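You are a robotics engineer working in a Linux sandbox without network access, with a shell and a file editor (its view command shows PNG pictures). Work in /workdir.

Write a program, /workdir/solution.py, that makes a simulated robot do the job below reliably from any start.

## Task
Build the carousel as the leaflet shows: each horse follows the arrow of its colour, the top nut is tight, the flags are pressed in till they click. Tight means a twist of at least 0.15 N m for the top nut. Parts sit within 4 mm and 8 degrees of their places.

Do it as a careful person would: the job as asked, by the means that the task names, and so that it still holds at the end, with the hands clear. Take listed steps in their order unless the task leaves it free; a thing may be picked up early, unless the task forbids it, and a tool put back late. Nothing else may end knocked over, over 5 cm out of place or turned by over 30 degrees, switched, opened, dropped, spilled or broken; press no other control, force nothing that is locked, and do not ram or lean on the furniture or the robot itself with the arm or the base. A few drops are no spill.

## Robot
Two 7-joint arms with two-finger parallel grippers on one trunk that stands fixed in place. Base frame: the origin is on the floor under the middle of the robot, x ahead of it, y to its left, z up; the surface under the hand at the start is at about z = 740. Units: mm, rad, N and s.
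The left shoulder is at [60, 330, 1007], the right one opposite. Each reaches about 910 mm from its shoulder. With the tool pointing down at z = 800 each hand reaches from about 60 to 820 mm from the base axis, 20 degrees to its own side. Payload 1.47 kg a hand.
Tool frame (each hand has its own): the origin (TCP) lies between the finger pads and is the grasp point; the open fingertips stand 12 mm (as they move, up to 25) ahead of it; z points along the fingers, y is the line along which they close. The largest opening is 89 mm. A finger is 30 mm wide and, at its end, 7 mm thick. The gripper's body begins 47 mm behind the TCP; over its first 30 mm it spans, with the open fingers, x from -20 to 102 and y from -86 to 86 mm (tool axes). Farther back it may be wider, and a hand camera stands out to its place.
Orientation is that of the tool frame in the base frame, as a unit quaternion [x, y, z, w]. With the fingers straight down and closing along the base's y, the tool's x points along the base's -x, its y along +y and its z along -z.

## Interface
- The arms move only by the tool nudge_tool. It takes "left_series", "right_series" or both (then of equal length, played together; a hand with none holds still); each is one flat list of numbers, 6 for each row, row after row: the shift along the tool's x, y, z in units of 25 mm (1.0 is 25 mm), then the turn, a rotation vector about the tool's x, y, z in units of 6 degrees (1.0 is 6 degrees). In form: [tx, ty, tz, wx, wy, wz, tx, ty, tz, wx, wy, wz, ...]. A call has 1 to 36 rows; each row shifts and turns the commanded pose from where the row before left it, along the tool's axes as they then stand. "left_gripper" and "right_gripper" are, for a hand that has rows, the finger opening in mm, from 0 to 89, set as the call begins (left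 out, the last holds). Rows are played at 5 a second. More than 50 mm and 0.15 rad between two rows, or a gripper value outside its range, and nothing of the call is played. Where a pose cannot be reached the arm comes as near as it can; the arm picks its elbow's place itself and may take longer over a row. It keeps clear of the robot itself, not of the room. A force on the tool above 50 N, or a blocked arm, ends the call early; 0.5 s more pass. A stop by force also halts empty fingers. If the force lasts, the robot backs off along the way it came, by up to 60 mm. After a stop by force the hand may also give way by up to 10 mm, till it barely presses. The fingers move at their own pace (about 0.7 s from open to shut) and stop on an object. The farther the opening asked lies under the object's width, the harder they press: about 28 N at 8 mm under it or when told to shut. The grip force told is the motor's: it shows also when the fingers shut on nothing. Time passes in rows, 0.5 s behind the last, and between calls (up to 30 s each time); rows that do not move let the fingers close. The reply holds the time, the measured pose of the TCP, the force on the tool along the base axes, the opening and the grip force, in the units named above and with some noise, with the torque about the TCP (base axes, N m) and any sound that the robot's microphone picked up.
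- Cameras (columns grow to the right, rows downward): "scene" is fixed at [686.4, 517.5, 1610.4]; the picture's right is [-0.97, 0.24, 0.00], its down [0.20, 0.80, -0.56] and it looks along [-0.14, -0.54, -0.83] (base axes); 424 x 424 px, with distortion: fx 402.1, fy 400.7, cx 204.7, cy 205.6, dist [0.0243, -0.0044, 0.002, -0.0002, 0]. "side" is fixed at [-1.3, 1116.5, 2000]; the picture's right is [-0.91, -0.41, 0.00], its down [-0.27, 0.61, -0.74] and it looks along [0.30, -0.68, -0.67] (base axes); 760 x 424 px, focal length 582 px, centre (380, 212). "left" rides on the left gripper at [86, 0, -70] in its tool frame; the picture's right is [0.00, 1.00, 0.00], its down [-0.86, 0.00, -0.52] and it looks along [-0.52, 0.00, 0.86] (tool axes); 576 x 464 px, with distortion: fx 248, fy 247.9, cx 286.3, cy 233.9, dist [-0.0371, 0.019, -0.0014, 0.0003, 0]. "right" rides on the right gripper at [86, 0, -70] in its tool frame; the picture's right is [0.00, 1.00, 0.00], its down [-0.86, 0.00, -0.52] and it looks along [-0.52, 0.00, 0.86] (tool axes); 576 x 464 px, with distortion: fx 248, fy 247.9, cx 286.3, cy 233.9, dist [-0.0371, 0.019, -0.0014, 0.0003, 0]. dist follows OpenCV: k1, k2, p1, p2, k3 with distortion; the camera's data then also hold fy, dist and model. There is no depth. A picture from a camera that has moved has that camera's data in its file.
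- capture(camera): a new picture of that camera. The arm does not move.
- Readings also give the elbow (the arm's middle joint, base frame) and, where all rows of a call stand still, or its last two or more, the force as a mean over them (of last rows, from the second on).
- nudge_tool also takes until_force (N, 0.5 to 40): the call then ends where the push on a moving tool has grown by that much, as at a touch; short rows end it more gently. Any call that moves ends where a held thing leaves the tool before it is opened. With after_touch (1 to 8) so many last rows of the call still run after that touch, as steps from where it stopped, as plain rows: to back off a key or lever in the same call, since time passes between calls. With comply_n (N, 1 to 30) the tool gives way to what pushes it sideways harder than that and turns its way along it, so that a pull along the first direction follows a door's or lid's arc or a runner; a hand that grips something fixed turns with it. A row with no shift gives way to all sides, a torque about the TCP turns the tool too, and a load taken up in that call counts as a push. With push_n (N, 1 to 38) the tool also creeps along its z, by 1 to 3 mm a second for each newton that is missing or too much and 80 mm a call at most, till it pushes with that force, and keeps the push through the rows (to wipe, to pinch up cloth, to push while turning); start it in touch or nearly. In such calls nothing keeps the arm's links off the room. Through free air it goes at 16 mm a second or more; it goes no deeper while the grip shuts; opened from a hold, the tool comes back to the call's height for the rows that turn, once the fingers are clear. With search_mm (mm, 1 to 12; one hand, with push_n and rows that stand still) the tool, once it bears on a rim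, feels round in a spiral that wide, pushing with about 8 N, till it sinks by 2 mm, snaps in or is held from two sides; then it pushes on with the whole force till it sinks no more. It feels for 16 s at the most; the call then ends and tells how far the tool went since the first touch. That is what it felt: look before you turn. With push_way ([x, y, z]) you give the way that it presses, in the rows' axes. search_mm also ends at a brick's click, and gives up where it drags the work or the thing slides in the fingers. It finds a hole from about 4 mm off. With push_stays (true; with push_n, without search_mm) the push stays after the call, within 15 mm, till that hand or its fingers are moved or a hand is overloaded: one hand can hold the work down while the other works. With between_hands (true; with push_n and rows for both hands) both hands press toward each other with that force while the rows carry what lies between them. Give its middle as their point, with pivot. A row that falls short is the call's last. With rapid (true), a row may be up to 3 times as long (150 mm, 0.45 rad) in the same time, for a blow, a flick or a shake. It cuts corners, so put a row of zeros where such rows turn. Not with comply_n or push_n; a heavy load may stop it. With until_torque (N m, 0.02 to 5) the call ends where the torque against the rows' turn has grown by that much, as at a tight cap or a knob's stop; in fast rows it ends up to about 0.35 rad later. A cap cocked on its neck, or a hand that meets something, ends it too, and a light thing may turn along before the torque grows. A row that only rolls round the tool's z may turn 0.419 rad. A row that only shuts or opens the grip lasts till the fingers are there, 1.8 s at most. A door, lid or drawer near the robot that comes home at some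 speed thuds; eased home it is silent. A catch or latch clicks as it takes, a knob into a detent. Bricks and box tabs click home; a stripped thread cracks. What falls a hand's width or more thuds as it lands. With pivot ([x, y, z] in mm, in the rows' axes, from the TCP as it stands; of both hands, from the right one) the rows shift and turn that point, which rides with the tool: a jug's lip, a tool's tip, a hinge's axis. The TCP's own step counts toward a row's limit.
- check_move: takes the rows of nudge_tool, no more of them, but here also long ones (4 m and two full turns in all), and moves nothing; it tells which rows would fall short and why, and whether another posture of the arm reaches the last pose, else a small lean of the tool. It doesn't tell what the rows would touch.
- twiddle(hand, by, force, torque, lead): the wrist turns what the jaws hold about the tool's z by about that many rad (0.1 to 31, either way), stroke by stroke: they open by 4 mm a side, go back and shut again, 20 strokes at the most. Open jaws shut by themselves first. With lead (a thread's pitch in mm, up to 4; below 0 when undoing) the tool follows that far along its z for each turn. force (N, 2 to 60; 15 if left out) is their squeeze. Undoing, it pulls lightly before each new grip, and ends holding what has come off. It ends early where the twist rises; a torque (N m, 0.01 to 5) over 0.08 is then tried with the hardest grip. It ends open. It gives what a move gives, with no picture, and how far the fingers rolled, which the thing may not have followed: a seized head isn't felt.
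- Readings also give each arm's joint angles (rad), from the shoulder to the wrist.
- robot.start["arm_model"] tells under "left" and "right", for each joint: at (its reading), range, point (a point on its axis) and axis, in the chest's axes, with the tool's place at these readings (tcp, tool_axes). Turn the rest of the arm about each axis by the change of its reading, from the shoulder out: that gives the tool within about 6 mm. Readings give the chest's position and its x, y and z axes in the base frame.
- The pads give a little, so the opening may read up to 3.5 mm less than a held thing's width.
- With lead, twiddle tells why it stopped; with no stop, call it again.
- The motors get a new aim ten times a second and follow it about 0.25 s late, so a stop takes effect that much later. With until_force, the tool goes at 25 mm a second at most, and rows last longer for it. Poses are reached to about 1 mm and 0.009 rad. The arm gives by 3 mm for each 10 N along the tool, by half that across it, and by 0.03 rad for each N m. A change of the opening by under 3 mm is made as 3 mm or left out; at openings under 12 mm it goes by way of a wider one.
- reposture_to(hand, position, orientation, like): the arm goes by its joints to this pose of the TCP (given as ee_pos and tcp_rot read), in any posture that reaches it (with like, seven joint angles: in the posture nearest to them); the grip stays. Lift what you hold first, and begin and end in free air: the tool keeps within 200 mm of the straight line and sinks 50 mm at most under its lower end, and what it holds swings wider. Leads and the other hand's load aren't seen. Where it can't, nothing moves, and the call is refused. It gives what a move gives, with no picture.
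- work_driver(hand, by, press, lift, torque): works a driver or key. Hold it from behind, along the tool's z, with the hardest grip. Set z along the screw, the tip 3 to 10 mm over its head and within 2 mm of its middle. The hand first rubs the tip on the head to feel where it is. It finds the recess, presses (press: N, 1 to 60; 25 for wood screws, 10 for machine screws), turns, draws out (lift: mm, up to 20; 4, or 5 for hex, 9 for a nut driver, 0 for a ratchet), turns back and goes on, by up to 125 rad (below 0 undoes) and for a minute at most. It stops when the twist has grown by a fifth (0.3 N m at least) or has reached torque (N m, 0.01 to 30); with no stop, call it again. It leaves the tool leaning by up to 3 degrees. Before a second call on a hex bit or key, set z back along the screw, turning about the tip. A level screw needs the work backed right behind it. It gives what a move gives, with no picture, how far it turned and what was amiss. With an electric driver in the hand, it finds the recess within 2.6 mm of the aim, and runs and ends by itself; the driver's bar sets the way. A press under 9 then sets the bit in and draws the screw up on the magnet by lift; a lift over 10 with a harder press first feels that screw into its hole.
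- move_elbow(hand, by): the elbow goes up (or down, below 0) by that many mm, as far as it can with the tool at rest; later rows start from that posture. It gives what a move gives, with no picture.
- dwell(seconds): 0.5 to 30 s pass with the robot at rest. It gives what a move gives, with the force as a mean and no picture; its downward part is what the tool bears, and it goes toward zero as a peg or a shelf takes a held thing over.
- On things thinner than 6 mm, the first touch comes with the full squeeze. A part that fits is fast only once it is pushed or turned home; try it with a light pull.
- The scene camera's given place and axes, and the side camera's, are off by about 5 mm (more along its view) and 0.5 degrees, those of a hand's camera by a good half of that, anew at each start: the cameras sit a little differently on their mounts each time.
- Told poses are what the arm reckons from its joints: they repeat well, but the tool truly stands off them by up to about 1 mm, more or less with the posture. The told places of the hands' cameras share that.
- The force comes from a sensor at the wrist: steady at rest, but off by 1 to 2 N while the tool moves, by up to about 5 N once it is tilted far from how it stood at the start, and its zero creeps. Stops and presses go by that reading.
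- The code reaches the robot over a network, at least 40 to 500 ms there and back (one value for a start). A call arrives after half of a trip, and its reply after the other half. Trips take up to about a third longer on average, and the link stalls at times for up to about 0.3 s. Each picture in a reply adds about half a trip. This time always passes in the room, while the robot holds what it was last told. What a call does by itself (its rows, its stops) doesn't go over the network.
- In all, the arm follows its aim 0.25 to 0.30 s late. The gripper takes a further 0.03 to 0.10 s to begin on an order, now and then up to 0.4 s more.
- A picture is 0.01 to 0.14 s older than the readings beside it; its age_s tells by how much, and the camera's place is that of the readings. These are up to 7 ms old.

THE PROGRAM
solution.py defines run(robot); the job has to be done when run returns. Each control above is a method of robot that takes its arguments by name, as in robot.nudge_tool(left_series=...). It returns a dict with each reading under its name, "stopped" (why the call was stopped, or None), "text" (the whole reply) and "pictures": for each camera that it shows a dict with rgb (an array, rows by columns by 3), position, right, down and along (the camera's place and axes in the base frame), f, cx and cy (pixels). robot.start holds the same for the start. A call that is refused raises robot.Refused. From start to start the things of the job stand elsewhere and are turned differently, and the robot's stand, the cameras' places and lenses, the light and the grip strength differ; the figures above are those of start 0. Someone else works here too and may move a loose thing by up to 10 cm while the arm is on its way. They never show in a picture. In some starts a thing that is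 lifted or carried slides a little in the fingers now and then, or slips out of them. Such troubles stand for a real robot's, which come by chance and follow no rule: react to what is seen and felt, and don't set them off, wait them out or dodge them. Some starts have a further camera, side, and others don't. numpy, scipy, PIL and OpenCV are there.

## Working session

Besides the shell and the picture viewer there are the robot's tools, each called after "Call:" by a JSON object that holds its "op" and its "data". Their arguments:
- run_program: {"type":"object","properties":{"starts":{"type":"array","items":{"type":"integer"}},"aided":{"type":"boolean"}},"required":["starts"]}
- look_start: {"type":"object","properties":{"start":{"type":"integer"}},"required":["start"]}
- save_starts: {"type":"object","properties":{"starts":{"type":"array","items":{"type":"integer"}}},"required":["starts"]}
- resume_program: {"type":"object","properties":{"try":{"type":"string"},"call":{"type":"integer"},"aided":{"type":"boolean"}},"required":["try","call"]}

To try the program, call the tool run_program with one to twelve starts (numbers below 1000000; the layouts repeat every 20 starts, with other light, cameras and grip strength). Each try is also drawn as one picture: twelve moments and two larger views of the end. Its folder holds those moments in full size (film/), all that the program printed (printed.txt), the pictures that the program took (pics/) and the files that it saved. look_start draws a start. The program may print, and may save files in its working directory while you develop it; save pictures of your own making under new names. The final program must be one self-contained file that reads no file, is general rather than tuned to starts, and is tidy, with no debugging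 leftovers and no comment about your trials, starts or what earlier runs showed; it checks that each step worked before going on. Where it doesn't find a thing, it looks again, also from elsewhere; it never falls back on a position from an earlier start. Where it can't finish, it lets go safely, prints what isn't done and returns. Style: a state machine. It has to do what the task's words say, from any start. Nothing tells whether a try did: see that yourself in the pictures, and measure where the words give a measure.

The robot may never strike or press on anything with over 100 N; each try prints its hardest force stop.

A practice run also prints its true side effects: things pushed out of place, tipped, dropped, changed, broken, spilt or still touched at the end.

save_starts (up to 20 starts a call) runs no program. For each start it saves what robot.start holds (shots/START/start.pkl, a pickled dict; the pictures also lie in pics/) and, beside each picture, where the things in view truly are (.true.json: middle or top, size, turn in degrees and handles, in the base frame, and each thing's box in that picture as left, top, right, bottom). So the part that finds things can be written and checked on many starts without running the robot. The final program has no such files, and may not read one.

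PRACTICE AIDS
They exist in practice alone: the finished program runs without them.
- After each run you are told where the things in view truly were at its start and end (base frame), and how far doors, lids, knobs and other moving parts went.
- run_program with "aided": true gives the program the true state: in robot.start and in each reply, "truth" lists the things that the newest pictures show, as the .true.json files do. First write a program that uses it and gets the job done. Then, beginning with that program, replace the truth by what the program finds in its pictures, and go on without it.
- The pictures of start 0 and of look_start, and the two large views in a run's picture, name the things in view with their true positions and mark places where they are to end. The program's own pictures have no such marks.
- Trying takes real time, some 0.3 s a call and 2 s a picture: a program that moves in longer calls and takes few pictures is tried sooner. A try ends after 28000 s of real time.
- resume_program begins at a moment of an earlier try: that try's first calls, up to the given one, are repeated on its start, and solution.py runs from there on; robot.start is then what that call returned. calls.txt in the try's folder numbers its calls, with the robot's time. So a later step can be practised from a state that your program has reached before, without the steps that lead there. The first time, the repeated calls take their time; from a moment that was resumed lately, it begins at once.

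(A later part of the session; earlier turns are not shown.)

```bash
cd /workdir && cat src/b_arm.py
```

```text
# ---------------------------------------------------------------- the arms

FINGERS, PALM = 24.7, 47.0
CRUISE, HIGH, SPAN = 1000.0, 1080.0, 645.0


class Trouble(Exception):
    """Something that the job cannot go on from."""


class Slipped(Exception):
    """The part has left the fingers."""


def upright(position, facing):
    """The tool pointing straight down, with its camera toward that bearing."""
    return frame(position, facing) @ np.diag([1.0, -1.0, -1.0, 1.0])


class Link:
    """Calls the robot and keeps its newest readings."""

    def __init__(self, robot):
        self.robot, self.readings = robot, dict(robot.start)

    def call(self, control, **arguments):
        reply = getattr(self.robot, control)(**arguments)
        self.readings.update(reply)
        return reply


class Arm:
    """One arm with its gripper and camera. aim is the pose that it was last told."""

    def __init__(self, link, side):
        self.link, self.side, self.outward = link, side, 1 if side == "left" else -1
        start = link.robot.start
        model, chest = start["arm_model"][side], np.array(start["chest position"])
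        self.zero, self.limits = np.array(model["at"]), np.array(model["range"])
        self.pivots, self.axes = np.array(model["point"]) + chest, np.array(model["axis"])
        self.axes /= np.linalg.norm(self.axes, axis=1, keepdims=True)
        self.shoulder = self.pivots[0]
        self.tool = frame(np.array(model["tcp"]) + chest)
        self.tool[:3, :3] = Rotation.from_matrix(np.array(model["tool_axes"]).T).as_matrix()
        self.wrist = np.sign(self.axes[6] @ self.tool[:3, 2])
        self.mount, self.cast, self.offset = np.zeros(6), np.zeros(2), np.zeros(3)
        self.aim, self.home = self.pose, upright((370, 400 * self.outward, CRUISE), 90 * self.outward)
        picture = start["pictures"][side]
        self.lever = (picture["position"] - self.aim[:3, 3]) @ camera_axes(picture)

    def reading(self, name):
        return np.array(self.link.readings[f"{self.side}_{name}"], float)

    @property
    def pose(self):
        pose = frame(self.reading("ee_pos") - self.offset)
        pose[:3, :3] = Rotation.from_quat(self.reading("tcp_rot")).as_matrix()
        return pose

    def look(self):
        """A new view. The camera is placed by the tool's readings, so that the two always agree."""
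        picture = self.link.call("capture", camera=self.side)["pictures"][self.side]
        position = self.pose[:3, 3] + camera_axes(picture) @ self.lever
        return View({**picture, "position": position}, self.mount, self.cast)

    def forward(self, joints):
        """The tool's pose and the elbow's place at these joint angles."""
        links = np.eye(4)
        turns = Rotation.from_rotvec(self.axes * (joints - self.zero)[:, None]).as_matrix()
        for index, (turn, pivot) in enumerate(zip(turns, self.pivots)):
            if index == 3:
                elbow = apply(links, pivot)
            joint = frame(pivot - turn @ pivot)
            joint[:3, :3] = turn
            links = links @ joint
        return links @ self.tool, elbow

    def posture(self, pose, near=None):
        """Joint angles that reach a pose with the elbow up and hardly swung aside, or None."""
        heading = bearing(pose[:3, 3] - self.shoulder)
        aside = polar(1, heading + 90)

        def errors(joints):
            reached, elbow = self.forward(joints)
            turn = Rotation.from_matrix(reached[:3, :3] @ pose[:3, :3].T).as_rotvec()
            return np.r_[(reached - pose)[:3, 3] / 100, turn, (elbow - self.shoulder) @ aside / 20000]

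        forearm = -2.0 * pose[:3, 2] @ aside
        found = []
        for roll in (-2.0, 2.0):
            seed = [np.radians(heading) * self.axes[0, 2], 0.3, 0, 1.9, forearm, 1.2, roll]
            result = least_squares(errors, seed, bounds=(self.limits + [0.15, -0.15]).T, max_nfev=80)
            if np.linalg.norm(result.fun[:6]) < 0.003 and result.x[5] > 0.3:
                swing = abs(result.fun[6]) * 20000
                found.append((swing + (0 if near is None else 10 * abs(result.x[6] - near[6])), result.x))
        return min(found, key=lambda item: item[0])[1] if found else None

    def jump(self, pose, near=None):
        """Goes by the joints, through free air. Tells whether it could."""
        joints = self.posture(pose, near)
        if joints is None:
            return False
        try:
            self.link.call("reposture_to", hand=self.side, position=(pose[:3, 3] + self.offset).tolist(),
                           orientation=Rotation.from_matrix(pose[:3, :3]).as_quat().tolist(), like=joints.tolist())
        except self.link.robot.Refused:
            return False
        arrived = not self.link.readings["stopped"]
        self.aim = pose if arrived else self.pose
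        return arrived

    def rows(self, poses, pace, spin):
        rows, last = [], self.aim
        for pose in poses:
            turn = Rotation.from_matrix(last[:3, :3].T @ pose[:3, :3]).as_rotvec(degrees=True)
            shift = (pose - last)[:3, 3]
            count = int(np.ceil(max(np.linalg.norm(shift) / pace, np.linalg.norm(turn) / spin, 1) - 1e-6))
            for index in range(count):
                axes = (last @ turned(turn * index / count))[:3, :3]
                rows.append(np.r_[shift @ axes / 25, turn / 6] / count)
            last = pose
        return rows

    def move(self, *poses, pace=40.0, spin=8.0, opening=None, **options):
        """Goes straight through the poses, pace mm and spin degrees a row. Gives why it stopped, or None."""
        rows, self.aim = self.rows(poses, pace, spin), poses[-1]
        if opening is not None:
            options[f"{self.side}_gripper"] = float(opening)
        for first in range(0, len(rows), 36):
            series = {f"{self.side}_series": np.concatenate(rows[first:first + 36]).tolist()}
            reply = self.link.call("nudge_tool", **series, **options)
            stopped = reply["stopped"] or ("out of reach" if "out of reach" in reply["text"] else None)
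            if stopped:
                break
        if stopped or np.linalg.norm((self.pose - self.aim)[:3, 3]) > 4:
            self.aim = self.pose
        if stopped and "left the tool" in stopped:
            raise Slipped
        return stopped

    def press(self, force, rows=5, **options):
        """Pushes with that force where the tool stands. Gives the reply's text."""
        self.move(*[self.aim] * rows, push_n=force, **options)
        self.aim = self.pose
        return self.link.readings["text"]

    def lift(self, height, **options):
        return self.move(shifted(self.aim, height * UP), **options)

    def grip(self, opening):
        self.move(self.aim, self.aim, opening=opening)
        return float(self.reading("opening"))

    def trim(self, pose, point):
        """Takes out the level error that the joints leave at a point of the tool's frame."""
        for _ in range(2):
            left = apply(pose, point) - apply(self.pose, point)
            if np.hypot(*left[:2]) < 0.4:
                break
            self.move(shifted(self.aim, left * [0.6, 0.6, 0]))

    def roll_room(self, way):
        """How many degrees the wrist can still roll about the tool's z, that way."""
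        return np.degrees(self.limits[6, 1] - 0.2 - way * self.wrist * self.reading("joint angles")[6])

    def screw(self, angle, sink=0.0, spin=22.0, **options):
        """Rolls about the tool's z and goes along it by sink. Gives why it stopped, or None."""
        shares = np.linspace(0, 1, int(abs(angle) / spin) + 2)[1:]
        return self.move(*[self.aim @ frame((0, 0, sink * s), angle * s) for s in shares], spin=spin, **options)

    def roll_to(self, pose):
        """The turn about the vertical that leads to a pose within the wrist's range."""
        joints = self.posture(pose, self.reading("joint angles"))
        short = wrap(yaw_of(pose) - yaw_of(self.aim))
        if joints is None:
            return short
        swing = wrap(bearing(pose[:3, 3] - self.shoulder) - bearing(self.aim[:3, 3] - self.shoulder))
        rough = swing - self.wrist * np.degrees(joints[6] - self.reading("joint angles")[6])
        return rough + wrap(short - rough)

    def sweep(self, pose, by=(), **options):
        """Goes to a pose by way of these points, rolling evenly as it goes."""
        corners = np.array([self.aim[:3, 3], *by, pose[:3, 3]])
        lengths = np.r_[0, np.cumsum(np.linalg.norm(np.diff(corners, axis=0), axis=1) + 1e-6)]
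        roll = self.roll_to(pose)
        shares = np.linspace(0, 1, int(max(lengths[-1] / 32, abs(roll) / 7.5)) + 2)[1:]
        path = []
        for share in shares:
            point = [np.interp(share * lengths[-1], lengths, column) for column in corners.T]
            path.append(shifted(pose, point - pose[:3, 3], (share - 1) * roll * UP))
        return self.move(*path, **options)

    def above(self, pose, top=CRUISE):
        """The nearest pose at that height that the arm reaches."""
        out = min(apart(pose, self.shoulder), SPAN + 0.55 * (CRUISE - top))
        spot = np.r_[self.shoulder[:2], top] + polar(out, bearing(pose[:3, 3] - self.shoulder))
        return shifted(pose, spot - pose[:3, 3])

    def reaches(self, pose, top=CRUISE):
        """Tells whether the arm gets to a pose from that height, clear of the other arm and with no wrist flip."""
        wrist = apply(pose, -300 * UP)
        if apart(wrist, self.shoulder) > 750 or apart(wrist, self.home[:3, 3] * [1, -1, 1]) < 190:
            return False
        low = self.posture(pose)
        high = None if low is None else self.posture(self.above(pose, top))
        return high is not None and np.abs(high - low)[4:].max() < 1.0

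    def rise(self, top=CRUISE):
        if self.aim[2, 3] < top - 45:
            self.move(self.above(self.aim, top))

    def travel(self, pose, opening=None, top=CRUISE):
        """Goes up, across by the joints, and down to the pose. Tells whether it could."""
        self.rise(top)
        high = pose if pose[2, 3] >= top - 45 else self.above(pose, top)
        if self.jump(high):
            arrived = True
        elif lean_of(pose) + lean_of(self.aim) < 30:
            arrived = not self.sweep(high)
        else:
            midway = self.above(upright(self.aim[:3, 3], yaw_of(high)), top)
            arrived = self.posture(high) is not None and self.jump(midway) and self.jump(high)
        if arrived and high is not pose:
            self.move(pose, opening=opening)
        return arrived

    def look_round(self, place, height=975.0, turn=0.0, wider=0.0):
        """Views of a place from four sides."""
        ahead = bearing(place - self.shoulder)
        middle = self.shoulder + polar(min(apart(place, self.shoulder) - 8, SPAN - 15), ahead)
        for quarter, tilt in enumerate((15, -10, 0, -10)):
            facing = ahead + (210 + 90 * quarter + turn) * self.outward
            spot = middle + polar(20 + 2 * tilt + wider, facing) + polar(25, facing - 90)
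            pose = self.above(upright(spot, facing) @ turned((0, -tilt, 0)), height)
            if self.travel(pose):
                yield self.look()

    def park(self):
        if apart(self.aim, self.home) > 20:
            self.travel(self.home)


# ---------------------------------------------------------------- room for the hand

Pinch = namedtuple("Pinch", "merit tool way width opening rights arm", defaults=[None])


@lru_cache
def hand(opening):
    """Points throughout the gripper, its camera and the wrist, in the tool's frame."""
    gap = opening / 2
    finger = np.concatenate([block((-15, 15), (gap, gap + 7), (11, FINGERS)),
                             block((-15, 15), (gap, gap + 14), (-45, 11), 6),
                             block((-8, 8), (gap, gap + 34), (-50, -22), 8),
                             block((-8, 8), (gap, gap + 52), (-72, -33), 8)])
    return np.concatenate([finger, finger * [1, -1, 1], block((-24, 37), (-53, 53), (-85, -43), 9),
                           block((37, 115), (-17, 17), (-125, -63), 9), block((-60, 45), (-45, 45), (-280, -79), 14),
                           spun([(120, -330), (120, -280)], 15)])


class Relief:
    """The heights of the things on the table, each widened by a margin."""
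    CELL, SIZE = 2.0, 700

    def __init__(self, points, floor, margin):
        heights = np.full((self.SIZE, self.SIZE), floor, np.float32)
        np.maximum.at(heights, self.cells(points), points[:, 2])
        self.floor, self.heights = floor, cv2.dilate(heights, disk(2 * margin / self.CELL))

    def cells(self, points):
        return tuple(np.clip(points[:, :2] / self.CELL + [0, self.SIZE / 2], 0, self.SIZE - 1).astype(int).T)

    def room(self, pose, points):
        """How far these points of a pose could sink."""
        points = apply(pose, points)
        return float(np.min(points[:, 2] - self.heights[self.cells(points)]))

    @cached_property
    def openness(self):
        """For each cell amid the things: how far it lies from them and from their outer bounds."""
        taken = (self.heights > self.floor + 2).astype(np.uint8)
        amid = cv2.fillConvexPoly(np.zeros_like(taken), cv2.convexHull(cv2.findNonZero(taken)), 1)
        return cv2.distanceTransform(amid - taken, cv2.DIST_L2, 5) * self.CELL

    def clearings(self):
        """Free places on the floor, the widest first."""
        free = self.openness.copy()
        while free.max() > 30:
            row, column = np.unravel_index(np.argmax(free), free.shape)
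            yield np.array([row * self.CELL, (column - self.SIZE / 2) * self.CELL, self.floor])
            cv2.circle(free, (int(column), int(row)), int(40 / self.CELL), 0, -1)

    def gain(self, points, shift):
        """Rates a shift of these points: by how much in the open they end, and how many run into a thing."""
        path = (points + step for step in line(0 * shift, shift, int(np.linalg.norm(shift) / 10) + 1)[1:])
        blocked = max(np.mean(moved[:, 2] < self.heights[self.cells(moved)] - 3) for moved in path)
        return self.openness[self.cells(points + shift)].mean() - 200 * blocked - 0.03 * np.linalg.norm(shift)


def stands(homes):
    """Points on the dowels and racks of these parts; a rack runs on to the next part in line."""
    points = []
    for (part, home), (other, place) in product(homes, repeat=2):
        x, y, _ = np.abs(apply(np.linalg.inv(home), place[:3, 3]))
        if home is place or (part.slender and type(other) is type(part) and 3 * y < x < 100):
            points += [apply(home, part.stand) + share * (place - home)[:3, 3] for share in (0, 1 / 3, 2 / 3)]
    return np.concatenate(points)


def square_turns(part, pose):
    """The tool's attitudes that shut the fingers square to the part's axis, with the angle between the two."""
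    flats = [0, 90, 180, 270] if isinstance(part, Horse) else []
    for roll, angle in product(flats + list(bearing(pose[2, :3]) + np.arange(0, 360, 30)), range(-135, 136, 15)):
        axes = pose @ upright((0, 0, 0), roll) @ turned((0, angle, 0))
        if axes[2, 2] < -0.47 and abs(axes[2, 1]) < 0.42:
            yield axes, angle if roll in flats or not flats else None


def level_turns(pose):
    """The tool's attitudes that shut the fingers level, however the part lies; it may turn between them."""
    for facing, tilt in product(range(0, 360, 10), range(-60, 61, 15)):
        yield upright(pose[:3, 3], facing) @ turned((0, tilt, 0)), None


def rights(part, angle, body):
    """Tells whether a pinch at that angle to the part's axis lets it be stood up or, if slender, be passed on.

    body holds the hand's points in the part's frame."""
    if part.slender:
        return 90 <= abs(angle) <= 120 and body[np.hypot(*body.T[:2]) < 45, 2].max() < part.hold - FINGERS - 2.3
    return abs(angle) <= 60 and body[:, 2].min() > 4 - 0.8 * part.foot


def pinches(part, pose, turns, tight, wide):
    """The ways to take a part with the tool in these attitudes, the best first.

    tight and wide are the relief with a small and with a large margin."""
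    points, found = apply(pose, part.points[::3]), []
    for axes, angle in turns:
        way, options = UP - axes[2, 1] * axes[:3, 1], []
        for (height, width), inset, edge in product(part.pinches, (2.3, 4, 7, 12), (0, -6, 6, -11, 11)):
            tool = shifted(axes, height * pose[:3, 2]) @ frame((edge, 0, inset - FINGERS))
            x, y, z = np.concatenate([apply(np.linalg.inv(tool), points - back * way) for back in (0, 10, 20, 30)]).T
            between = np.r_[y[(np.abs(x) < 16.5) & (z < FINGERS + 1.5)], -width / 2, width / 2]
            square = np.abs(between).max() < width / 2 + 1.5
            if not square:
                tool, width = tool @ frame((0, (between.max() + between.min()) / 2, 0)), round(np.ptp(between))
            for play in (14, 7) if width < 75 and z.min() > 7 - PALM else ():
                body = hand(width + play)
                if all(tight.room(shifted(tool, back * way), body) > 0 for back in (0, 10, 20, 30)):
                    good = square and angle is not None and rights(part, angle, apply(np.linalg.inv(pose) @ tool, body))
                    merit = (20 * good + 8 * square + 4 * (wide.room(tool, body) > 0) + 0.1 * play - 0.02 * abs(edge)
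                             + 0.5 * min(inset, 15 - abs(edge), 7) - 8 * abs(axes[2, 1]) - lean_of(tool) ** 2 / 1500
                             - (angle ** 2 / 1500 if good and not part.slender else 0.05 * width))
                    options.append(Pinch(merit, tool, way, width, width + play, good))
                    break
        found += sorted(options, key=lambda pinch: -pinch.merit)[:1]
    return sorted(found, key=lambda pinch: -pinch.merit)
```

```bash
cd /workdir && sed -n 1,330p src/a_vision.py
```

```text
"""Builds the toy carousel: column, six horses, canopy disc, roof, top nut, six flags.

Lengths are in mm, angles in degrees, forces in N. A pose is a 4 x 4 matrix in the base frame.
"""
from collections import Counter, namedtuple
from contextlib import suppress
from enum import Enum
from functools import cached_property, lru_cache
from itertools import islice, product

import cv2
import numpy as np
from scipy.optimize import least_squares
from scipy.spatial.transform import Rotation

TABLE = 740.0
UP = np.array([0.0, 0.0, 1.0])


# ---------------------------------------------------------------- geometry

def frame(origin=(0, 0, 0), yaw=0.0):
    pose = np.eye(4)
    pose[:3, :3] = Rotation.from_euler("z", yaw, degrees=True).as_matrix()
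    pose[:3, 3] = origin
    return pose


def turned(vector):
    """A pure turn, given as a rotation vector in degrees."""
    pose = np.eye(4)
    pose[:3, :3] = Rotation.from_rotvec(np.radians(vector)).as_matrix()
    return pose


def shifted(pose, shift, turn=(0, 0, 0)):
    """The pose shifted, and turned about its own origin, along the base axes."""
    moved = turned(turn) @ pose
    moved[:3, 3] = pose[:3, 3] + shift
    return moved


def apply(pose, points):
    return np.asarray(points, float) @ pose[:3, :3].T + pose[:3, 3]


def yaw_of(pose):
    return bearing(pose[:3, 0])


def lean_of(pose):
    return float(np.degrees(np.arccos(np.clip(abs(pose[2, 2]), 0, 1))))


def wrap(angle, period=360.0):
    return (angle + period / 2) % period - period / 2


def bearing(vector):
    return float(np.degrees(np.arctan2(vector[1], vector[0])))


def apart(a, b):
    """The level distance between two poses or points."""
    a, b = (np.asarray(c)[:2, 3] if np.ndim(c) == 2 else np.asarray(c)[:2] for c in (a, b))
    return float(np.linalg.norm(a - b))


def polar(radius, angle, z=0.0):
    radius, angle, z = np.broadcast_arrays(radius, np.radians(angle), z)
    return np.stack([radius * np.cos(angle), radius * np.sin(angle), z], -1).astype(float)


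def line(a, b, count):
    return np.linspace(np.asarray(a, float), np.asarray(b, float), count)


def ramp(value, low, high):
    return np.clip((value - low) / (high - low), 0, 1)


# ---------------------------------------------------------------- pictures

WOOD = np.array([0.24, -0.39])
PAINTS = ("pink", "white", "teal")


def chroma(rgb):
    """log(red / green) and log(blue / green): the colour without its brightness."""
    logs = np.log(cv2.GaussianBlur(rgb, (0, 0), 0.7) + 4)
    return logs[..., [0, 2]] - logs[..., [1]]


def camera_axes(picture):
    return np.stack([picture[name] for name in ("right", "down", "along")], 1)


class View:
    """A picture with its camera, corrected by the camera's true seat on its mount."""

    def __init__(self, picture, mount, cast):
        self.rgb = picture["rgb"].astype(np.float32)
        self.linear = (self.rgb / 255) ** 2.2
        self.focal = np.array([picture["f"], picture.get("fy", picture["f"])])
        self.middle = np.array([picture["cx"], picture["cy"]])
        self.dist = np.array(picture.get("dist", np.zeros(5)), float)
        self.told = frame(picture["position"])
        self.told[:3, :3] = camera_axes(picture)
        self.remount(mount)
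        self.maps = self._colour_maps(cast)

    def remount(self, mount, shift=(0, 0, 0)):
        self.camera = frame(shift) @ self.told @ frame(mount[:3]) @ turned(mount[3:])
        self.eye = self.camera[:3, 3]

    def _colour_maps(self, cast):
        u, v = np.moveaxis(chroma(self.rgb) - cast.astype(np.float32), 2, 0)
        light = cv2.GaussianBlur(self.rgb.max(2), (0, 0), 0.7)
        light /= np.percentile(light, 90)
        lit = ramp(light, 0.12, 0.22)
        rough = cv2.medianBlur(self.rgb.astype(np.uint8), 21).astype(np.float32)
        contrast = np.linalg.norm(self.rgb - rough, axis=2) / (np.linalg.norm(rough, axis=2) + 20)
        maps = {
            "teal": ramp(u, -0.30, -0.52) * ramp(light, 0.06, 0.12),
            "mat": ramp(u, 0.0, -0.12) * ramp(u, -0.50, -0.36) * lit,
            "white": ramp(v, -0.38, -0.24) * ramp(u, -0.14, -0.04) * ramp(u, 0.36, 0.24)
            * ramp(light, 0.28, 0.42),
            "pink": ramp(v, -0.22, -0.08) * ramp(u, 0.25, 0.38) * ramp(u, 0.88, 0.72) * lit,
            "red": ramp(u, 0.45, 0.75) * ramp(v, 0.02, -0.08) * ramp(v, -0.7, -0.5) * lit,
            "wood": ramp(v, -0.26, -0.34) * ramp(v, -0.78, -0.62) * ramp(u, 0.0, 0.1)
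            * ramp(u, 0.55, 0.42) * lit,
            "gold": ramp(v + 0.6 * (u - 0.25), -0.56, -0.74) * ramp(u, -0.05, 0.1) * lit,
            "warmth": ramp(v + 0.6 * (u - 0.25), -0.2, -1.0) * ramp(u, -0.45, -0.2) * lit,
            "yellow": ramp(v, -0.7, -1.05) * lit,
            "dark": ramp(light, 0.36, 0.2) * ramp(np.hypot(u, v), 0.5, 0.35),
            "hole": ramp(light, 0.5, 0.3),
            "spot": ramp(contrast, 0.05, 0.25) * ramp(rough[..., 1] / (rough[..., 0] + 4), 1.2, 1.5),
        }
        maps["stripe"] = np.maximum(maps["red"], maps["white"])
        maps["paint"] = np.max([maps[colour] for colour in PAINTS], axis=0)
        return {name: image.astype(np.float32) for name, image in maps.items()}

    def project(self, points):
        local = (np.asarray(points, float) - self.eye) @ self.camera[:3, :3]
        depth = np.maximum(local[..., 2], 1e-3)
        x, y = np.clip(local[..., 0] / depth, -3, 3), np.clip(local[..., 1] / depth, -3, 3)
        k1, k2, p1, p2, k3 = self.dist
        r2 = x * x + y * y
        gain = 1 + r2 * (k1 + r2 * (k2 + r2 * k3))
        bent = np.stack([x * gain + 2 * p1 * x * y + p2 * (r2 + 2 * x * x),
                         y * gain + 2 * p2 * x * y + p1 * (r2 + 2 * y * y)], -1)
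        return bent * self.focal + self.middle

    @staticmethod
    def sample(image, pixels):
        listed = pixels.reshape(-1, 2).astype(np.float32)
        padded = np.pad(listed, ((0, 1024 - len(listed) % 1024), (0, 0))).reshape(-1, 1024, 2)
        values = cv2.remap(image, padded, None, cv2.INTER_LINEAR)
        values = values.reshape(-1, *image.shape[2:])[:len(listed)]
        return values.reshape(*pixels.shape[:-1], *image.shape[2:])

    def faces(self, points):
        """Which points lie in the part of the picture that the fingers leave free."""
        pixels = self.project(points)
        return np.all((pixels > 12) & (pixels < self.middle * [2, 1] + [-12, 28]), axis=-1)

    def shows(self, colour, points):
        """How much each point is seen in that colour, from 0 to 1."""
        return self.sample(self.maps[colour], self.project(points))

    def cast_at(self, points):
        """How far the colour of the wood at these points lies from its neutral value."""
        return np.median(self.sample(chroma(self.rgb), self.project(points)), axis=0) - WOOD

    def edges(self, curve, colour, reach):
        """Finds, next to each point of a curve, a step that has that colour on its left only.

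        Gives the points that have one, the step's pixel, its normal and its strength."""
        pixels = self.project(curve)
        along = np.gradient(pixels, axis=0)
        along /= np.linalg.norm(along, axis=1, keepdims=True) + 1e-9
        left = along[:, ::-1] * [1, -1]
        offsets = np.arange(-reach - 2, reach + 2.01, 0.5)
        across = pixels[:, None] + offsets[:, None] * left[:, None]
        profile, tint, dark = (sum(self.sample(image, across + s * along[:, None]) for s in (-0.8, 0, 0.8)) / 3
                               for image in (self.linear, self.maps[colour], self.maps["dark"]))
        step = profile[:, 4:] - profile[:, :-4] + profile[:, 3:-1] - profile[:, 1:-3]
        slope = np.linalg.norm(step, axis=2) / 2
        before, top, after = slope[:, 1:-3], slope[:, 2:-2], slope[:, 3:-1]
        strength = top / (np.linalg.norm(profile[:, 4:-4], axis=2) + 0.02)
        good = (top >= before) & (top >= after) & (strength > 0.06) & (tint[:, 8:] - tint[:, :-8] > 0.2)
        if colour != "hole":
            good &= np.maximum(dark[:, 8:], dark[:, :-8]) < 0.5
        offsets = offsets[4:-4] + 0.25 * (after - before) / np.maximum(2 * top - before - after, 1e-6)
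        best = np.arange(len(pixels)), np.argmax(good * top * np.exp(-0.5 * (offsets / reach) ** 2), axis=1)
        found = pixels + offsets[best][:, None] * left
        good = good[best] & np.all((found > 4) & (found < np.array(self.rgb.shape[1::-1]) - 5), axis=1)
        return curve[good], found[good], left[good], np.minimum(strength[best][good] / 0.3, 1)


# ---------------------------------------------------------------- the kit

def lathe(profile, count, rings=4):
    """Points and outward normals of a turned surface; the profile runs from below upward."""
    points, normals = [], []
    angles = (np.arange(count) + 0.5) * 360 / count
    for (r0, z0), (r1, z1) in zip(profile, profile[1:]):
        for share in (np.arange(rings) + 0.5) / rings:
            points.append(polar(r0 + (r1 - r0) * share, angles, z0 + (z1 - z0) * share))
            normals.append(polar(z1 - z0, angles, r0 - r1) / np.hypot(z1 - z0, r0 - r1))
    return np.concatenate(points), np.concatenate(normals)


def flat(points):
    points = np.asarray(points, float).reshape(-1, 3)
    return points, np.tile(UP, (len(points), 1))


def filled(corners, pitch):
    """Grid points inside a polygon."""
    corners = np.array(corners, np.float32)
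    axes = [np.arange(low + pitch / 2, high, pitch) for low, high in zip(corners.min(0), corners.max(0))]
    return np.array([(a, b) for a in axes[0] for b in axes[1]
                     if cv2.pointPolygonTest(corners, (float(a), float(b)), False) > 0])


def plate(corners, half_width):
    """Points throughout an upright plate with that outline in x and z."""
    layers = np.linspace(0.3 - half_width, half_width - 0.3, int(1.5 * half_width) + 1)
    return np.array([(x, y, z) for x, z in filled(corners, 1.0) for y in layers])


def spun(profile, pitch=2.0):
    """Points throughout a turned body; the profile runs from below upward."""
    rings = filled([(0, profile[0][1])] + profile + [(0, profile[-1][1])], pitch)
    return np.concatenate([arc(radius, z, 0, 180, pitch) for radius, z in rings])


def block(xs, ys, zs, pitch=4.0):
    """Points throughout a box."""
    axes = [np.linspace(low, high, int(abs(high - low) / pitch) + 2) for low, high in (xs, ys, zs)]
    return np.stack(np.meshgrid(*axes), -1).reshape(-1, 3)


def striped(points, normals, red_at):
    red = np.cos(6 * (np.arctan2(points[:, 1], points[:, 0]) - np.radians(red_at))) > 0
    return [("red", points[red], normals[red]), ("white", points[~red], normals[~red])]


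def arc(radius, z, middle, half, pitch=1.5):
    count = max(4, int(np.radians(2 * half) * radius / pitch))
    return polar(radius, middle + np.linspace(-half, half, count), z)


def drum(eye, radius, low, high, colour, pitch=1.5):
    """The near lower rim and the two sides of an upright cylinder, as seen from the eye."""
    toward = bearing(eye)
    half = np.degrees(np.arccos(min(radius / max(np.hypot(*eye[:2]), 1e-6), 0.95)))
    count = max(3, int((high - low) / pitch / 2))
    sides = [(colour, polar(radius, toward + s * half, np.linspace(low + 1.5, high - 1.5, count)[::s]))
             for s in (-1, 1)]
    return [(colour, arc(radius, low, toward, half, pitch))] + sides


class Part:
    """A part's shape about its axis, with the origin at its lower end.

    cloud: (colour, points, normals) of its surface; core: the same, whichever way it is turned;
    solid: (colour, points) throughout it; stand: points on the rack or dowel that it comes on;
    pinches: (height, width) where it may be taken when it has fallen; foot: the radius that it stands on;
    outline(eye): (colour, curve) of the edges that an eye there sees, the colour on the curve's left."""
    period = 360.0
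    rest = lead = 0.0
    least = 0.6
    slender, swings = False, (0,)
    stand = np.zeros((0, 3))

    @cached_property
    def points(self):
        return np.concatenate([points for _, points in self.solid])

    def outline(self, eye):
        raise NotImplementedError


class Base(Part):
    """The origin is the middle of the platform; x points at one of the six sockets."""
    name, period, least = "base", 60.0, 0.35
    HEIGHT, RADIUS, RING, ROD, SOCKET = 19.0, 75.0, 53.0, 151.0, 15.0
    height = 0.0

    def __init__(self):
        rim = [("red", *lathe([(75, -15), (75, 0), (72, 0)], 36, 1))]
        inside = np.concatenate([polar(53, np.arange(30, 360, 60)), arc(39, 0, 0, 170, 20), arc(67, 0, 0, 170, 20)])
        paint = [(x, y, 0) for x in (-7.5, -5, 5, 7.5) for y in (-9, -5, 0, 5, 9)]
        self.core = rim + [("wood", *flat(arc(67, 0, 0, 170, 25))), ("paint", *flat(arc(53, 0, 0, 175, 13)))]
        self.cloud = rim + [("wood", *flat(inside)),
                            ("paint", *flat([apply(self.socket(60 * k), paint) for k in range(6)]))]
        rod, patch = spun([(4, 0), (4, self.ROD)]), block((-9, 9), (-16, 16), (0, 0), 2)
        self.points = np.concatenate([spun([(76, -1.5), (76, 0.5)]), rod])
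        self.solid = [("wood", rod), ("paint", np.concatenate([apply(self.socket(60 * k), patch) for k in range(6)]))]

    def socket(self, angle):
        return frame(polar(self.RING, angle), angle)

    def outline(self, eye):
        curves = [("wood", arc(71.8, 0, 0, 179, 4))]
        for angle in range(0, 360, 60):
            socket = self.socket(angle)
            curves += [("hole", apply(socket @ frame(yaw=side), line((3.2, -1.2, 0), (3.2, 1.2, 0), 3)))
                       for side in (0, 90, 180, 270)]
            curves += [("paint", apply(socket, line((9 * s, -6 * s, 0), (9 * s, 6 * s, 0), 5))) for s in (-1, 1)]
        return curves

    def arrow(self, views, pose, angle):
        """The colour of the arrow at a socket, and 1 if it points anticlockwise, else -1."""
        def seen(colour, points):
            points = apply(pose @ self.socket(angle), points)
            return np.median([view.shows(colour, points).mean() for view in views])

        colour = max(PAINTS, key=lambda paint: seen(paint, arc(7, 0, 0, 160, 3)))
        return colour, max((1, -1), key=lambda way: seen(colour, line((0, 14 * way, 0), (0, 16 * way, 0), 3)))


class Column(Part):
    name, period = "column", 60.0
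    height, width, radius, hold = 88.0, 34.0, 17.0, 100.0
    pinches, foot, grain, stand = ((74, 34), (44, 34)), 17.0, 4.5, spun([(4, 0), (4, 14)])

    def __init__(self):
```

```bash
cd /workdir && sed -n 330,620p src/a_vision.py; cat src/a_vision2.py
```

```text
    def __init__(self):
        surface = lathe([(17, 0), (17, 88), (6, 88)], 48, 6)
        self.cloud = striped(*surface, 15)
        self.core = [(colour, *lathe([(17, 0), (17, 88), (6, 88)], 11, 2)) for colour in ("red", "white")]
        self.solid = [("stripe", spun([(17, 0), (17, 88)]))]

    def outline(self, eye):
        toward = bearing(eye)
        seams = [("red" if angle % 60 else "white", polar(17, angle, np.linspace(5, 83, 12)))
                 for angle in range(0, 360, 30) if abs(wrap(angle - toward)) < 50]
        return drum(eye, 17, 0, 88, "stripe") + seams + [("stripe", arc(17, 88, toward + 180, 90))]


class Disc(Part):
    name, period, rest = "canopy disc", 60.0, 12.0
    height, width, radius, hold = 23.0, 26.0, 76.0, 34.5
    pinches, foot, grain, stand = ((18, 26),), 13.0, 9.0, block((-20, 20), (-20, 20), (0, 0), 2)
    THICK, RING = 8.0, 64.0

    def __init__(self):
        rim = [("teal", *flat(arc(72, 8, 0, 178, 6)))]
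        self.core = [("teal", *flat(arc(r, 8, 0, 165, 30))) for r in (57, 69)]
        self.cloud = rim + [("spot", *flat(polar(self.RING, np.arange(0, 360, 60), 8)))]
        plank = spun([(75, 0), (75, 8)])
        self.solid = [("teal", plank[np.hypot(*plank.T[:2]) > 40]), ("wood", spun([(13, 8), (13, 23)]))]

    def outline(self, eye):
        toward = bearing(eye)
        curves = [arc(13, 8, toward, 70)[::-1], arc(13, 23, toward + 180, 70)[::-1]]
        holes = [("spot", polar(self.RING, angle, 8) + arc(2.65, 0, 0, 168, 1)) for angle in range(0, 360, 60)]
        for angle in range(0, 360, 10):
            near = eye @ polar(1, angle) > self.radius
            curves.append(polar(69.2, angle, 0 if near else 8) + arc(6.8, 0, angle, 40, 2))
        return [("teal", curve) for curve in curves] + holes


class Roof(Part):
    name, period = "roof", 60.0
    height, width, radius, hold = 42.0, 28.0, 50.0, 54.5
    pinches, foot, grain = ((37, 28),), 14.0, 6.0

    def __init__(self):
        hub = [("gold", *lathe([(14, 28), (14, 42), (6, 42)], 12, 2))]
        self.cloud = striped(*lathe([(50, 1), (14, 28)], 48, 5), 45) + hub
        self.core = [(colour, *lathe([(50, 1), (20, 24)], 11, 2)) for colour in ("red", "white")] + hub
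        cone = spun([(50, 0), (14, 28)])
        self.solid = [("stripe", cone[np.hypot(*cone.T[:2]) > 28]), ("gold", spun([(14, 28), (14, 42)]))]

    def outline(self, eye):
        toward = bearing(eye)
        seams = [("white" if angle % 60 else "red", line(polar(46, angle, 4), polar(18, angle, 25), 8))
                 for angle in range(0, 360, 30) if abs(wrap(angle - toward)) < 100]
        return seams + [("stripe", arc(50, 0.5, toward, 110, 2)), ("gold", arc(14, 28, toward, 70))]


class Canopy(Part):
    """The disc with the roof clamped onto it; roof is that part's pose in the disc's frame."""
    name, period, least = "canopy", 60.0, 0.4

    def __init__(self, roof):
        self.roof = roof
        self.core, self.cloud = ([(colour, apply(roof, points), normals @ roof[:3, :3].T)
                                  for colour, points, normals in cloud] for cloud in (ROOF.core, ROOF.cloud))

    def outline(self, eye):
        stripes = ROOF.outline(apply(np.linalg.inv(self.roof), eye))
        return DISC.outline(eye) + [(colour, apply(self.roof, curve)) for colour, curve in stripes]


class Nut(Part):
    name, period = "top nut", 0.0
    height, width, radius, hold = 34.0, 25.0, 12.5, 28.0
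    pinches, foot, grain, stand = ((12, 25), (7, 25)), 12.5, 2.0, spun([(4, 0), (4, 10)])

    def __init__(self):
        profile = [(12.5, 0), (12.5, 15), (5, 20), (7.5, 26), (5, 32), (0, 34)]
        self.cloud = [("gold", *lathe(profile[:2], 24, 5)), ("gold", *lathe(profile[1:], 16, 2))]
        self.core = [("gold", *lathe(profile, 6, 1))]
        self.solid = [("gold", spun(profile))]

    def outline(self, eye):
        middle = np.array([0, 0, 26.3])
        ray = (eye - middle) / np.linalg.norm(eye - middle)
        across = polar(1, bearing(eye) + 90)
        x, y, _ = arc(7.5, 0, 90, 80, 1).T
        ball = middle + x[:, None] * across + y[:, None] * np.cross(ray, across)
        return drum(eye, 12.5, 0, 15, "gold", 1) + [("gold", ball)]


class Horse(Part):
    """x is the way that the horse looks."""
    least, swings = 0.4, (0, -3, 3, -6, 6)
    height, width, radius, hold, slender = 102.0, 6.0, 24.0, 99.0, True
    pinches, foot, grain = ((11, 6), (88, 6), (80, 6), (96, 6)), 3.0, 2.8
    stand = block((-20, 20), (-11, 11), (18, 18), 2)
    BODY = [(-22.5, 41), (-21, 51), (-6, 53), (-6, 45), (5.5, 45), (5.5, 53.5), (11, 68.5), (17, 64.5),
            (23, 58), (21, 55), (15, 57), (14.5, 46.5), (19.5, 41), (19, 33), (17, 33), (16, 39),
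            (12, 37), (8.5, 28.5), (7, 30.5), (7, 40), (-6, 40), (-6.5, 34), (-10, 27.5), (-12, 30),
            (-13, 33.5), (-18, 29), (-19.5, 31.5), (-14, 40.5), (-15.5, 48.5), (-19, 48.5), (-20.5, 41)]

    def __init__(self, colour):
        self.colour, self.name = colour, colour + " horse"
        saddle = [(-5.5, 45), (5.5, 45), (5.5, 53.5), (-5.5, 53.5)]
        pole = [plate([(-3, low), (3, low), (3, high), (-3, high)], 3) for low, high in ((17, 41), (52, 102))]
        self.cloud = [(colour, *flat(plate(self.BODY, 4))),
                      ("gold", *flat(np.concatenate(pole + [plate(saddle, 4.5)])))]
        self.core = [("gold", *flat(line((0, 0, 54), (0, 0, 99), 8))), (colour, *flat(arc(12, 48, 0, 165, 6)))]
        gold = np.concatenate([self.cloud[1][1], plate([(-3, 0), (3, 0), (3, 17), (-3, 17)], 3)])
        self.solid = [(colour, self.cloud[0][1]), ("gold", gold)]

    def outline(self, eye):
        near = np.sign(eye[1])

        def edge(colour, y, start, end, count):
            return colour, line((start[0], y * near, start[1]), (end[0], y * near, end[1]), count)[::int(-near)]

        rear, front = (-3 if eye[0] * way > 3 else 3 for way in (-1, 1))
        return [edge("gold", 3, (-1.5, 0), (1.5, 0), 7), edge("gold", 4.5, (-3, 45), (3, 45), 5),
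                edge("gold", rear, (-3, 28), (-3, 3), 11), edge("gold", front, (3, 3), (3, 28), 11),
                edge(self.colour, -4, (-8, 52.7), (-19, 51.3), 6), edge(self.colour, -4, (22, 59), (17.5, 64), 4)]


class Flag(Part):
    """x is the way that the pennant points."""
    name, rest, lead, least = "flag", 3.0, 7.0, 0.35
    height, width, radius, hold, slender = 45.0, 4.0, 20.0, 46.0, True
    pinches, foot, grain = ((18, 12), (14, 12)), 2.5, 1.3
    stand = block((-14, 14), (-8, 8), (7, 7), 2)
    PEG = 8.0
    PENNANT = [(2, 32), (20, 38.5), (2, 45)]

    def __init__(self):
        stem = [lathe([(5.8, 8), (5.8, 20), (2, 20)], 36, 10)[0], lathe([(1.8, 20), (1.8, 45)], 10, 25)[0]]
        self.cloud = [("yellow", *flat(np.concatenate(stem + [plate(self.PENNANT, 0.6)])))]
        self.core = [("yellow", *flat(line((0, 0, 10), (0, 0, 42), 9)))]
        self.points = spun([(2.5, 0), (2.5, 8), (6, 8), (6, 20), (2, 20), (2, 45)], 1.0)
        painted = [self.points[self.points[:, 2] > self.PEG]] + 3 * [plate(self.PENNANT, 0.6)]
        self.solid = [("yellow", spun([(4, 10), (4, 18)], 1.0)), ("gold", np.concatenate(painted))]

    def outline(self, eye):
        curves = drum(eye, 6, 8, 20, "gold", 0.8)
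        if abs(eye[1]) > abs(eye[0]):
            low, tip, high = ((x, 0, z) for x, z in self.PENNANT[::int(-np.sign(eye[1]))])
            curves += [("gold", line(start, end, 14)[2:-2]) for start, end in ((low, tip), (tip, high))]
            curves += drum(eye, 2, 23, 45, "gold")[1:]
        return curves


BASE, COLUMN, DISC, ROOF, NUT, FLAG = Base(), Column(), Disc(), Roof(), Nut(), Flag()
HORSES = {colour: Horse(colour) for colour in PAINTS}


# ---------------------------------------------------------------- finding parts

def in_sight(view, cloud, pose, slender):
    """The colours and points of a cloud that the view can see, with the area that each stands for."""
    groups = [(colour, apply(pose, points), normals @ pose[:3, :3].T) for colour, points, normals in cloud]
    if slender:
        points = np.concatenate([group[1] for group in groups])
        ranges = np.linalg.norm(points - view.eye, axis=1)
        order = np.argsort(ranges)
        cells = np.floor(view.project(points[order]) * ranges.mean() / view.focal / 1.5) @ [1, 10000]
        nearest = np.zeros(len(points), bool)
        nearest[order[np.unique(cells, return_index=True)[1]]] = True
        masks = np.split(nearest, np.cumsum([len(group[1]) for group in groups])[:-1])
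        return [(colour, points[mask], np.ones(mask.sum())) for (colour, points, _), mask in zip(groups, masks)]
    seen = []
    for colour, points, normals in groups:
        rays = view.eye - points
        facing = np.sum(normals * rays, 1) / np.linalg.norm(rays, axis=1)
        seen.append((colour, points[facing > 0], facing[facing > 0]))
    return seen


def likeness(view, seen, shifts):
    """For each shift: how well the picture shows the points' colours (0 to 1), and the area explained."""
    sums = np.array([view.shows(colour, points + shifts[:, None]) @ areas for colour, points, areas in seen])
    totals = np.array([areas.sum() + 1e-6 for _, _, areas in seen])[:, None]
    return np.exp(np.mean(np.log(sums / totals + 0.05), axis=0)) / 1.05, np.sum(sums - 0.4 * totals, axis=0)


def score(view, part, pose):
    return float(likeness(view, in_sight(view, part.cloud, pose, part.slender), np.zeros((1, 3)))[0][0])


def grid(reach, count):
    steps = np.linspace(-reach, reach, count)
    return np.array([(x, y, 0) for x in steps for y in steps])


def climb(views, part, pose, reach, swing):
    """The likeliest pose within that reach and swing of a pose, after its score in the first view."""
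    swing = min(swing, part.period / 2)
    while True:
        shifts = grid(reach, 7)
        count = 2 * int(max(2, swing / min(15, 1 + part.period / 15))) + 1
        turns = np.linspace(-swing, swing, count if swing else 1)
        scores = np.zeros((len(turns), len(shifts)))
        for view in views:
            for row, turn in zip(scores, turns):
                seen = in_sight(view, part.cloud, shifted(pose, 0, turn * UP), part.slender)
                row += likeness(view, seen, shifts)[int(part.slender)]
        scores -= 1e-3 * np.linalg.norm(shifts, axis=1) / reach
        turn, shift = np.unravel_index(np.argmax(scores), scores.shape)
        pose = shifted(pose, shifts[shift], turns[turn] * UP)
        if reach < 1:
            return score(views[0], part, pose), pose
        reach, swing = reach * 0.45, min(swing * 0.5, 3 * swing / count)


def search(view, part, spots, least):
    """The poses among the spots at which an upright part scores at least that, best first."""
    scores = []
    for chunk in np.array_split(spots, len(spots) // 150 + 1):
        middle = chunk.mean(0)
        scores.append(likeness(view, in_sight(view, part.core, frame(middle), False), chunk - middle)[0])
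    scores, found = np.concatenate(scores), []
    for _ in range(12):
        if scores.max() < 0.25:
            break
        spot = spots[np.argmax(scores)]
        scores[np.linalg.norm(spots - spot, axis=1) < 22] = 0
        found.append(climb([view], part, frame(spot), 6, 180))
    kept = []
    for value, pose in sorted(found, key=lambda item: -item[0]):
        if value >= least and all(apart(pose, other) > 25 for _, other in kept):
            kept.append((value, pose))
    return kept


def matches(view, outline, pose, reach):
    """Pairs the points of an outline with the edges that the picture shows next to them."""
    inverse = np.linalg.inv(pose)
    curves = outline(apply(inverse, view.eye))
    found = [view.edges(apply(pose, curve), colour, reach) for colour, curve in curves]
    points, pixels, normals, weights = (np.concatenate(column) for column in zip(*found))
    return apply(inverse, points), pixels, normals, weights


def misfit(view, pose, points, pixels, normals, weights):
    return np.sum((view.project(apply(pose, points)) - pixels) * normals, axis=1) * weights


def fit(view, outline, pose, doubt, prior=None, pivot=None):
    """Fits a pose to the picture's edges. doubt is how far it may lie from the prior: three shifts
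    of the pivot and three turns about it. Gives the pose and the count of edges that agree."""
    prior = pose if prior is None else prior
    pivot = frame(prior[:3, 3] if pivot is None else pivot)
    local = np.linalg.inv(pivot) @ prior
    doubt = np.maximum(np.array(doubt, float), 1e-3)
    start = np.linalg.inv(pivot) @ pose @ np.linalg.inv(local)
    change = np.r_[start[:3, 3], Rotation.from_matrix(start[:3, :3]).as_rotvec(degrees=True)]

    def changed(values):
        return pivot @ frame(values[:3]) @ turned(values[3:]) @ local

    agreeing = 0
    for reach in (3.0, 2.0, 1.5):
        pairs = matches(view, outline, pose, reach)
        if len(pairs[0]) < 6:
            return pose, 0
        for _ in range(5):
            errors = misfit(view, pose, *pairs)
            slopes = np.stack([misfit(view, changed(trial), *pairs) - errors
                               for trial in change + 0.01 * np.eye(6)], 1) / 0.01
            trust = 4 / (1 + (errors / (0.25 * reach)) ** 2)
            normal = slopes.T @ (trust[:, None] * slopes) + np.diag(doubt ** -2)
            change = change - np.linalg.solve(normal, slopes.T @ (trust * errors) + change / doubt ** 2)
            pose = changed(change)
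        agreeing = int(np.sum(np.abs(misfit(view, pose, *pairs)) < 0.6 * pairs[3]))
    return pose, agreeing


def calibrate(views, poses):
    """From several views of the base: the camera's seat, the base's pose and the error in pixels."""
    pairs = [matches(view, BASE.outline, pose, 1.5) for view, pose in zip(views, poses)]

    def errors(values):
        for view in views:
            view.remount(values[:6])
        pose = frame(values[6:9], values[9])
        edges = [misfit(view, pose, *pair) for view, pair in zip(views, pairs)]
        return np.concatenate(edges + [values[:3] / 10, values[3:6]])

    guess = np.r_[np.zeros(6), np.mean([pose[:3, 3] for pose in poses], 0), yaw_of(poses[0])]
    guess = least_squares(errors, guess).x
    result = least_squares(errors, guess, loss="cauchy", f_scale=0.3)
    return result.x[:6], frame(result.x[6:9], result.x[9]), float(np.median(np.abs(errors(result.x))))


# ---------------------------------------------------------------- finding a part that has fallen

UNSEEN = 0.35


def disk(size):
    return cv2.getStructuringElement(cv2.MORPH_ELLIPSE, (int(size) | 1,) * 2)


def standing_out(image, size):
    """What is left of a map without its areas wider than size."""
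    return image - cv2.morphologyEx(cv2.blur(image, (3, 3)), cv2.MORPH_OPEN, disk(size))


class Hull:
    """Finds a part in any attitude, by how much of its colours it explains in several views.

    Poses are handled in swarms: their turns, and the places of the part's middle."""

    def __init__(self, part, known):
        self.part, self.known, self.sights = part, known, []
        self.random = np.random.default_rng(0)
        self.middle = np.concatenate([points for _, points in part.solid]).mean(0)
        self.samples = [self.random.permutation(points) - self.middle for _, points in part.solid]

    def add(self, view, place):
        """Takes in a view of a place, but for what the fingers and the known parts may hide in it."""
        hidden = view.maps["dark"]
        for other, pose in self.known:
            for colour, points in other.solid:
                mask = np.zeros_like(hidden)
                columns, rows = np.clip(view.project(apply(pose, points)), 0, np.array(mask.shape[::-1]) - 1).T
                mask[rows.astype(int), columns.astype(int)] = 1
                hidden = np.maximum(hidden, cv2.dilate(mask, disk(7)) * cv2.dilate(view.maps[colour], disk(5)))
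        scale, images = view.focal[0] / np.linalg.norm(view.eye - place), []
        for colour, _ in self.part.solid:
            image = view.maps[colour]
            if colour == "stripe":
                red = cv2.erode(view.maps["red"], disk(3))
                image = image * cv2.dilate(red, disk(0.6 * self.part.radius * scale + 6))
            elif colour == "gold" and self.part.slender:
                image = ramp(standing_out(view.maps["warmth"], 15 * scale), 0.03, 0.2)
            elif self.part.slender:
                image = standing_out(image, 36 * scale)
            images.append(((image - UNSEEN) * (1 - hidden)).astype(np.float32))
        self.sights.append((view, images))

    def shown(self, turns, middles, blur, count):
        """For each colour and view: the view, the pixels of that many points and their evidence."""
        for group, samples in enumerate(self.samples):
            points = middles[:, None] + samples[:count] @ turns.as_matrix().transpose(0, 2, 1)
            for view, images in self.sights:
                pixels = view.project(points)
                values = view.sample(cv2.GaussianBlur(images[group], (0, 0), blur), pixels)
                yield view, pixels, np.where(points[..., 2] > TABLE - 2, values, -UNSEEN)

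    def share(self, turns, middles, blur, count=50):
        """For each pose: how well the views show its points in their colours, from 0 to 1."""
        means = [values.mean(1) + UNSEEN for _, _, values in self.shown(turns, middles, blur, count)]
        means = np.reshape(means, (len(self.samples), len(self.sights), -1)).mean(1)
        return np.prod(np.maximum(means, 1e-3), axis=0) ** (1 / len(means))

    def area(self, turns, middles, blur):
        """For each pose: the evidence summed over its silhouettes, each small cell of them counted once."""
        total = np.zeros(len(middles))
        for view, pixels, values in self.shown(turns, middles, blur, 400):
            sizes = view.focal[0] * self.part.grain / ((middles - view.eye) @ view.camera[:3, 2])
            cells = ((pixels - pixels[:, :1]) / sizes[:, None, None] + 0.5) // 1 % 48 @ [1, 48]
            cells = cells.astype(int) + 48 * 48 * np.arange(len(middles))[:, None]
            total += np.sum(values / np.bincount(cells.ravel())[cells], axis=1)
        return total

    def anneal(self, rate, turns, middles, steps, brood):
        """Lets the best poses breed, in ever smaller steps. Gives the best rating and the last parents."""
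        swing = np.r_[[2.4 / max(self.part.height, 2 * self.part.radius)] * 2, 0.16]
        for step in steps:
            parents = self.random.integers(len(middles), size=brood)
            sizes = step * self.random.uniform(0.1, 1, (brood, 1))
            turns = turns[parents] * Rotation.from_rotvec(self.random.normal(size=(brood, 3)) * sizes * swing)
            middles = middles[parents] + self.random.normal(size=(brood, 3)) * sizes
            values = rate(turns, middles, 0.3 + 0.3 * step)
            best = np.argsort(-values)[:brood // 25]
            turns, middles = turns[best], middles[best]
        return values.max(), turns, middles

    def best(self, guesses):
        """The best pose about these (turn, middle), whatever their roll, after its share."""
        rolls = Rotation.from_rotvec(np.linspace(0, 2 * np.pi, 25)[:, None] * UP)
        found = []
        for turn, middle in guesses:
            middles = np.tile(middle, (len(rolls), 1))
            kept = np.argsort(-self.area(turn * rolls, middles, 1.2))[:8]
            found.append(self.anneal(self.area, (turn * rolls)[kept], middles[kept], (3, 2.5, 2, 1.5, 1), 200))
        _, turns, middles = max(found, key=lambda item: item[0] * (item[1][0].apply(UP)[2] > -0.75))
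        _, turns, middles = self.anneal(self.area, turns, middles, np.geomspace(1.5, 0.4, 6), 200)
        pose = frame(middles.mean(0))
        pose[:3, :3] = turns[0].as_matrix()
        return float(self.share(turns, middles, 0.5, 400).mean()), pose @ frame(-self.middle)

    def refine(self, pose, either_end=False):
        turn, middle = Rotation.from_matrix(pose[:3, :3]), apply(pose, self.middle)
        flips = (0, 180) if either_end else (0,)
        return self.best([(turn * Rotation.from_euler("x", flip, degrees=True), middle) for flip in flips])

    def find(self, place, shoulders):
        """The best pose within some 200 mm of a place and within an arm's length, after its share."""
        cells = block((-200, 200), (-200, 200), (0, 140), 4) + np.r_[place[:2], TABLE + 2]
        cells = cells[np.min([np.hypot(*(cells - shoulder).T[:2]) for shoulder in shoulders], axis=0) < 725]
        odds = np.mean([view.sample(images[0], view.project(cells)) for view, images in self.sights], axis=0)
        odds = np.maximum(odds + 0.2, 1e-3).astype(float) ** 5
        odds *= np.exp(-np.sum((cells - place)[:, :2] ** 2, axis=1) / 130 ** 2)
        angles = self.random.uniform((0, -25, 0), (360, 125, 360), (40000, 3))
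        turns = Rotation.from_euler("ZYZ", np.maximum(angles, 0), degrees=True)
        inner = self.random.choice(self.samples[0], len(turns))
        middles = self.random.choice(cells, len(turns), p=odds / odds.sum()) - turns.apply(inner)
        values, axes, found = self.share(turns, middles, 2.0, 25), turns.apply(UP), []
        for _ in range(14):
            lead = np.argmax(values)
            alike = (np.linalg.norm(middles - middles[lead], axis=1) < 30) & (axes @ axes[lead] > 0.7)
            best = np.argsort(-values * alike)[:12]
            found.append(self.anneal(self.share, turns[best], middles[best], (5, 3.5, 2.5), 500))
            values[alike] = 0
        found.sort(key=lambda item: -item[0])
        return self.best([(turns[0], middles[0]) for _, turns, middles in found[:5]])


def trued(part, pose):
    """The pose set upright or level, where the views cannot tell it from that."""
    middle, axis = apply(pose, part.points.mean(0)), pose[:3, 2]
    for rest in (UP, polar(1, bearing(axis))):
        if axis @ rest > np.cos(np.arctan2(5, max(part.height / 2, part.radius))):
            return frame(middle) @ turned(np.degrees(np.cross(axis, rest))) @ frame(-middle) @ pose
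    return pose


def lowest(part, pose):
    return min(apply(pose, part.points)[:, 2].min() - 0.3, pose[2, 3])


def standing(pose):
    return pose[2, 2] > np.cos(np.radians(1))
```

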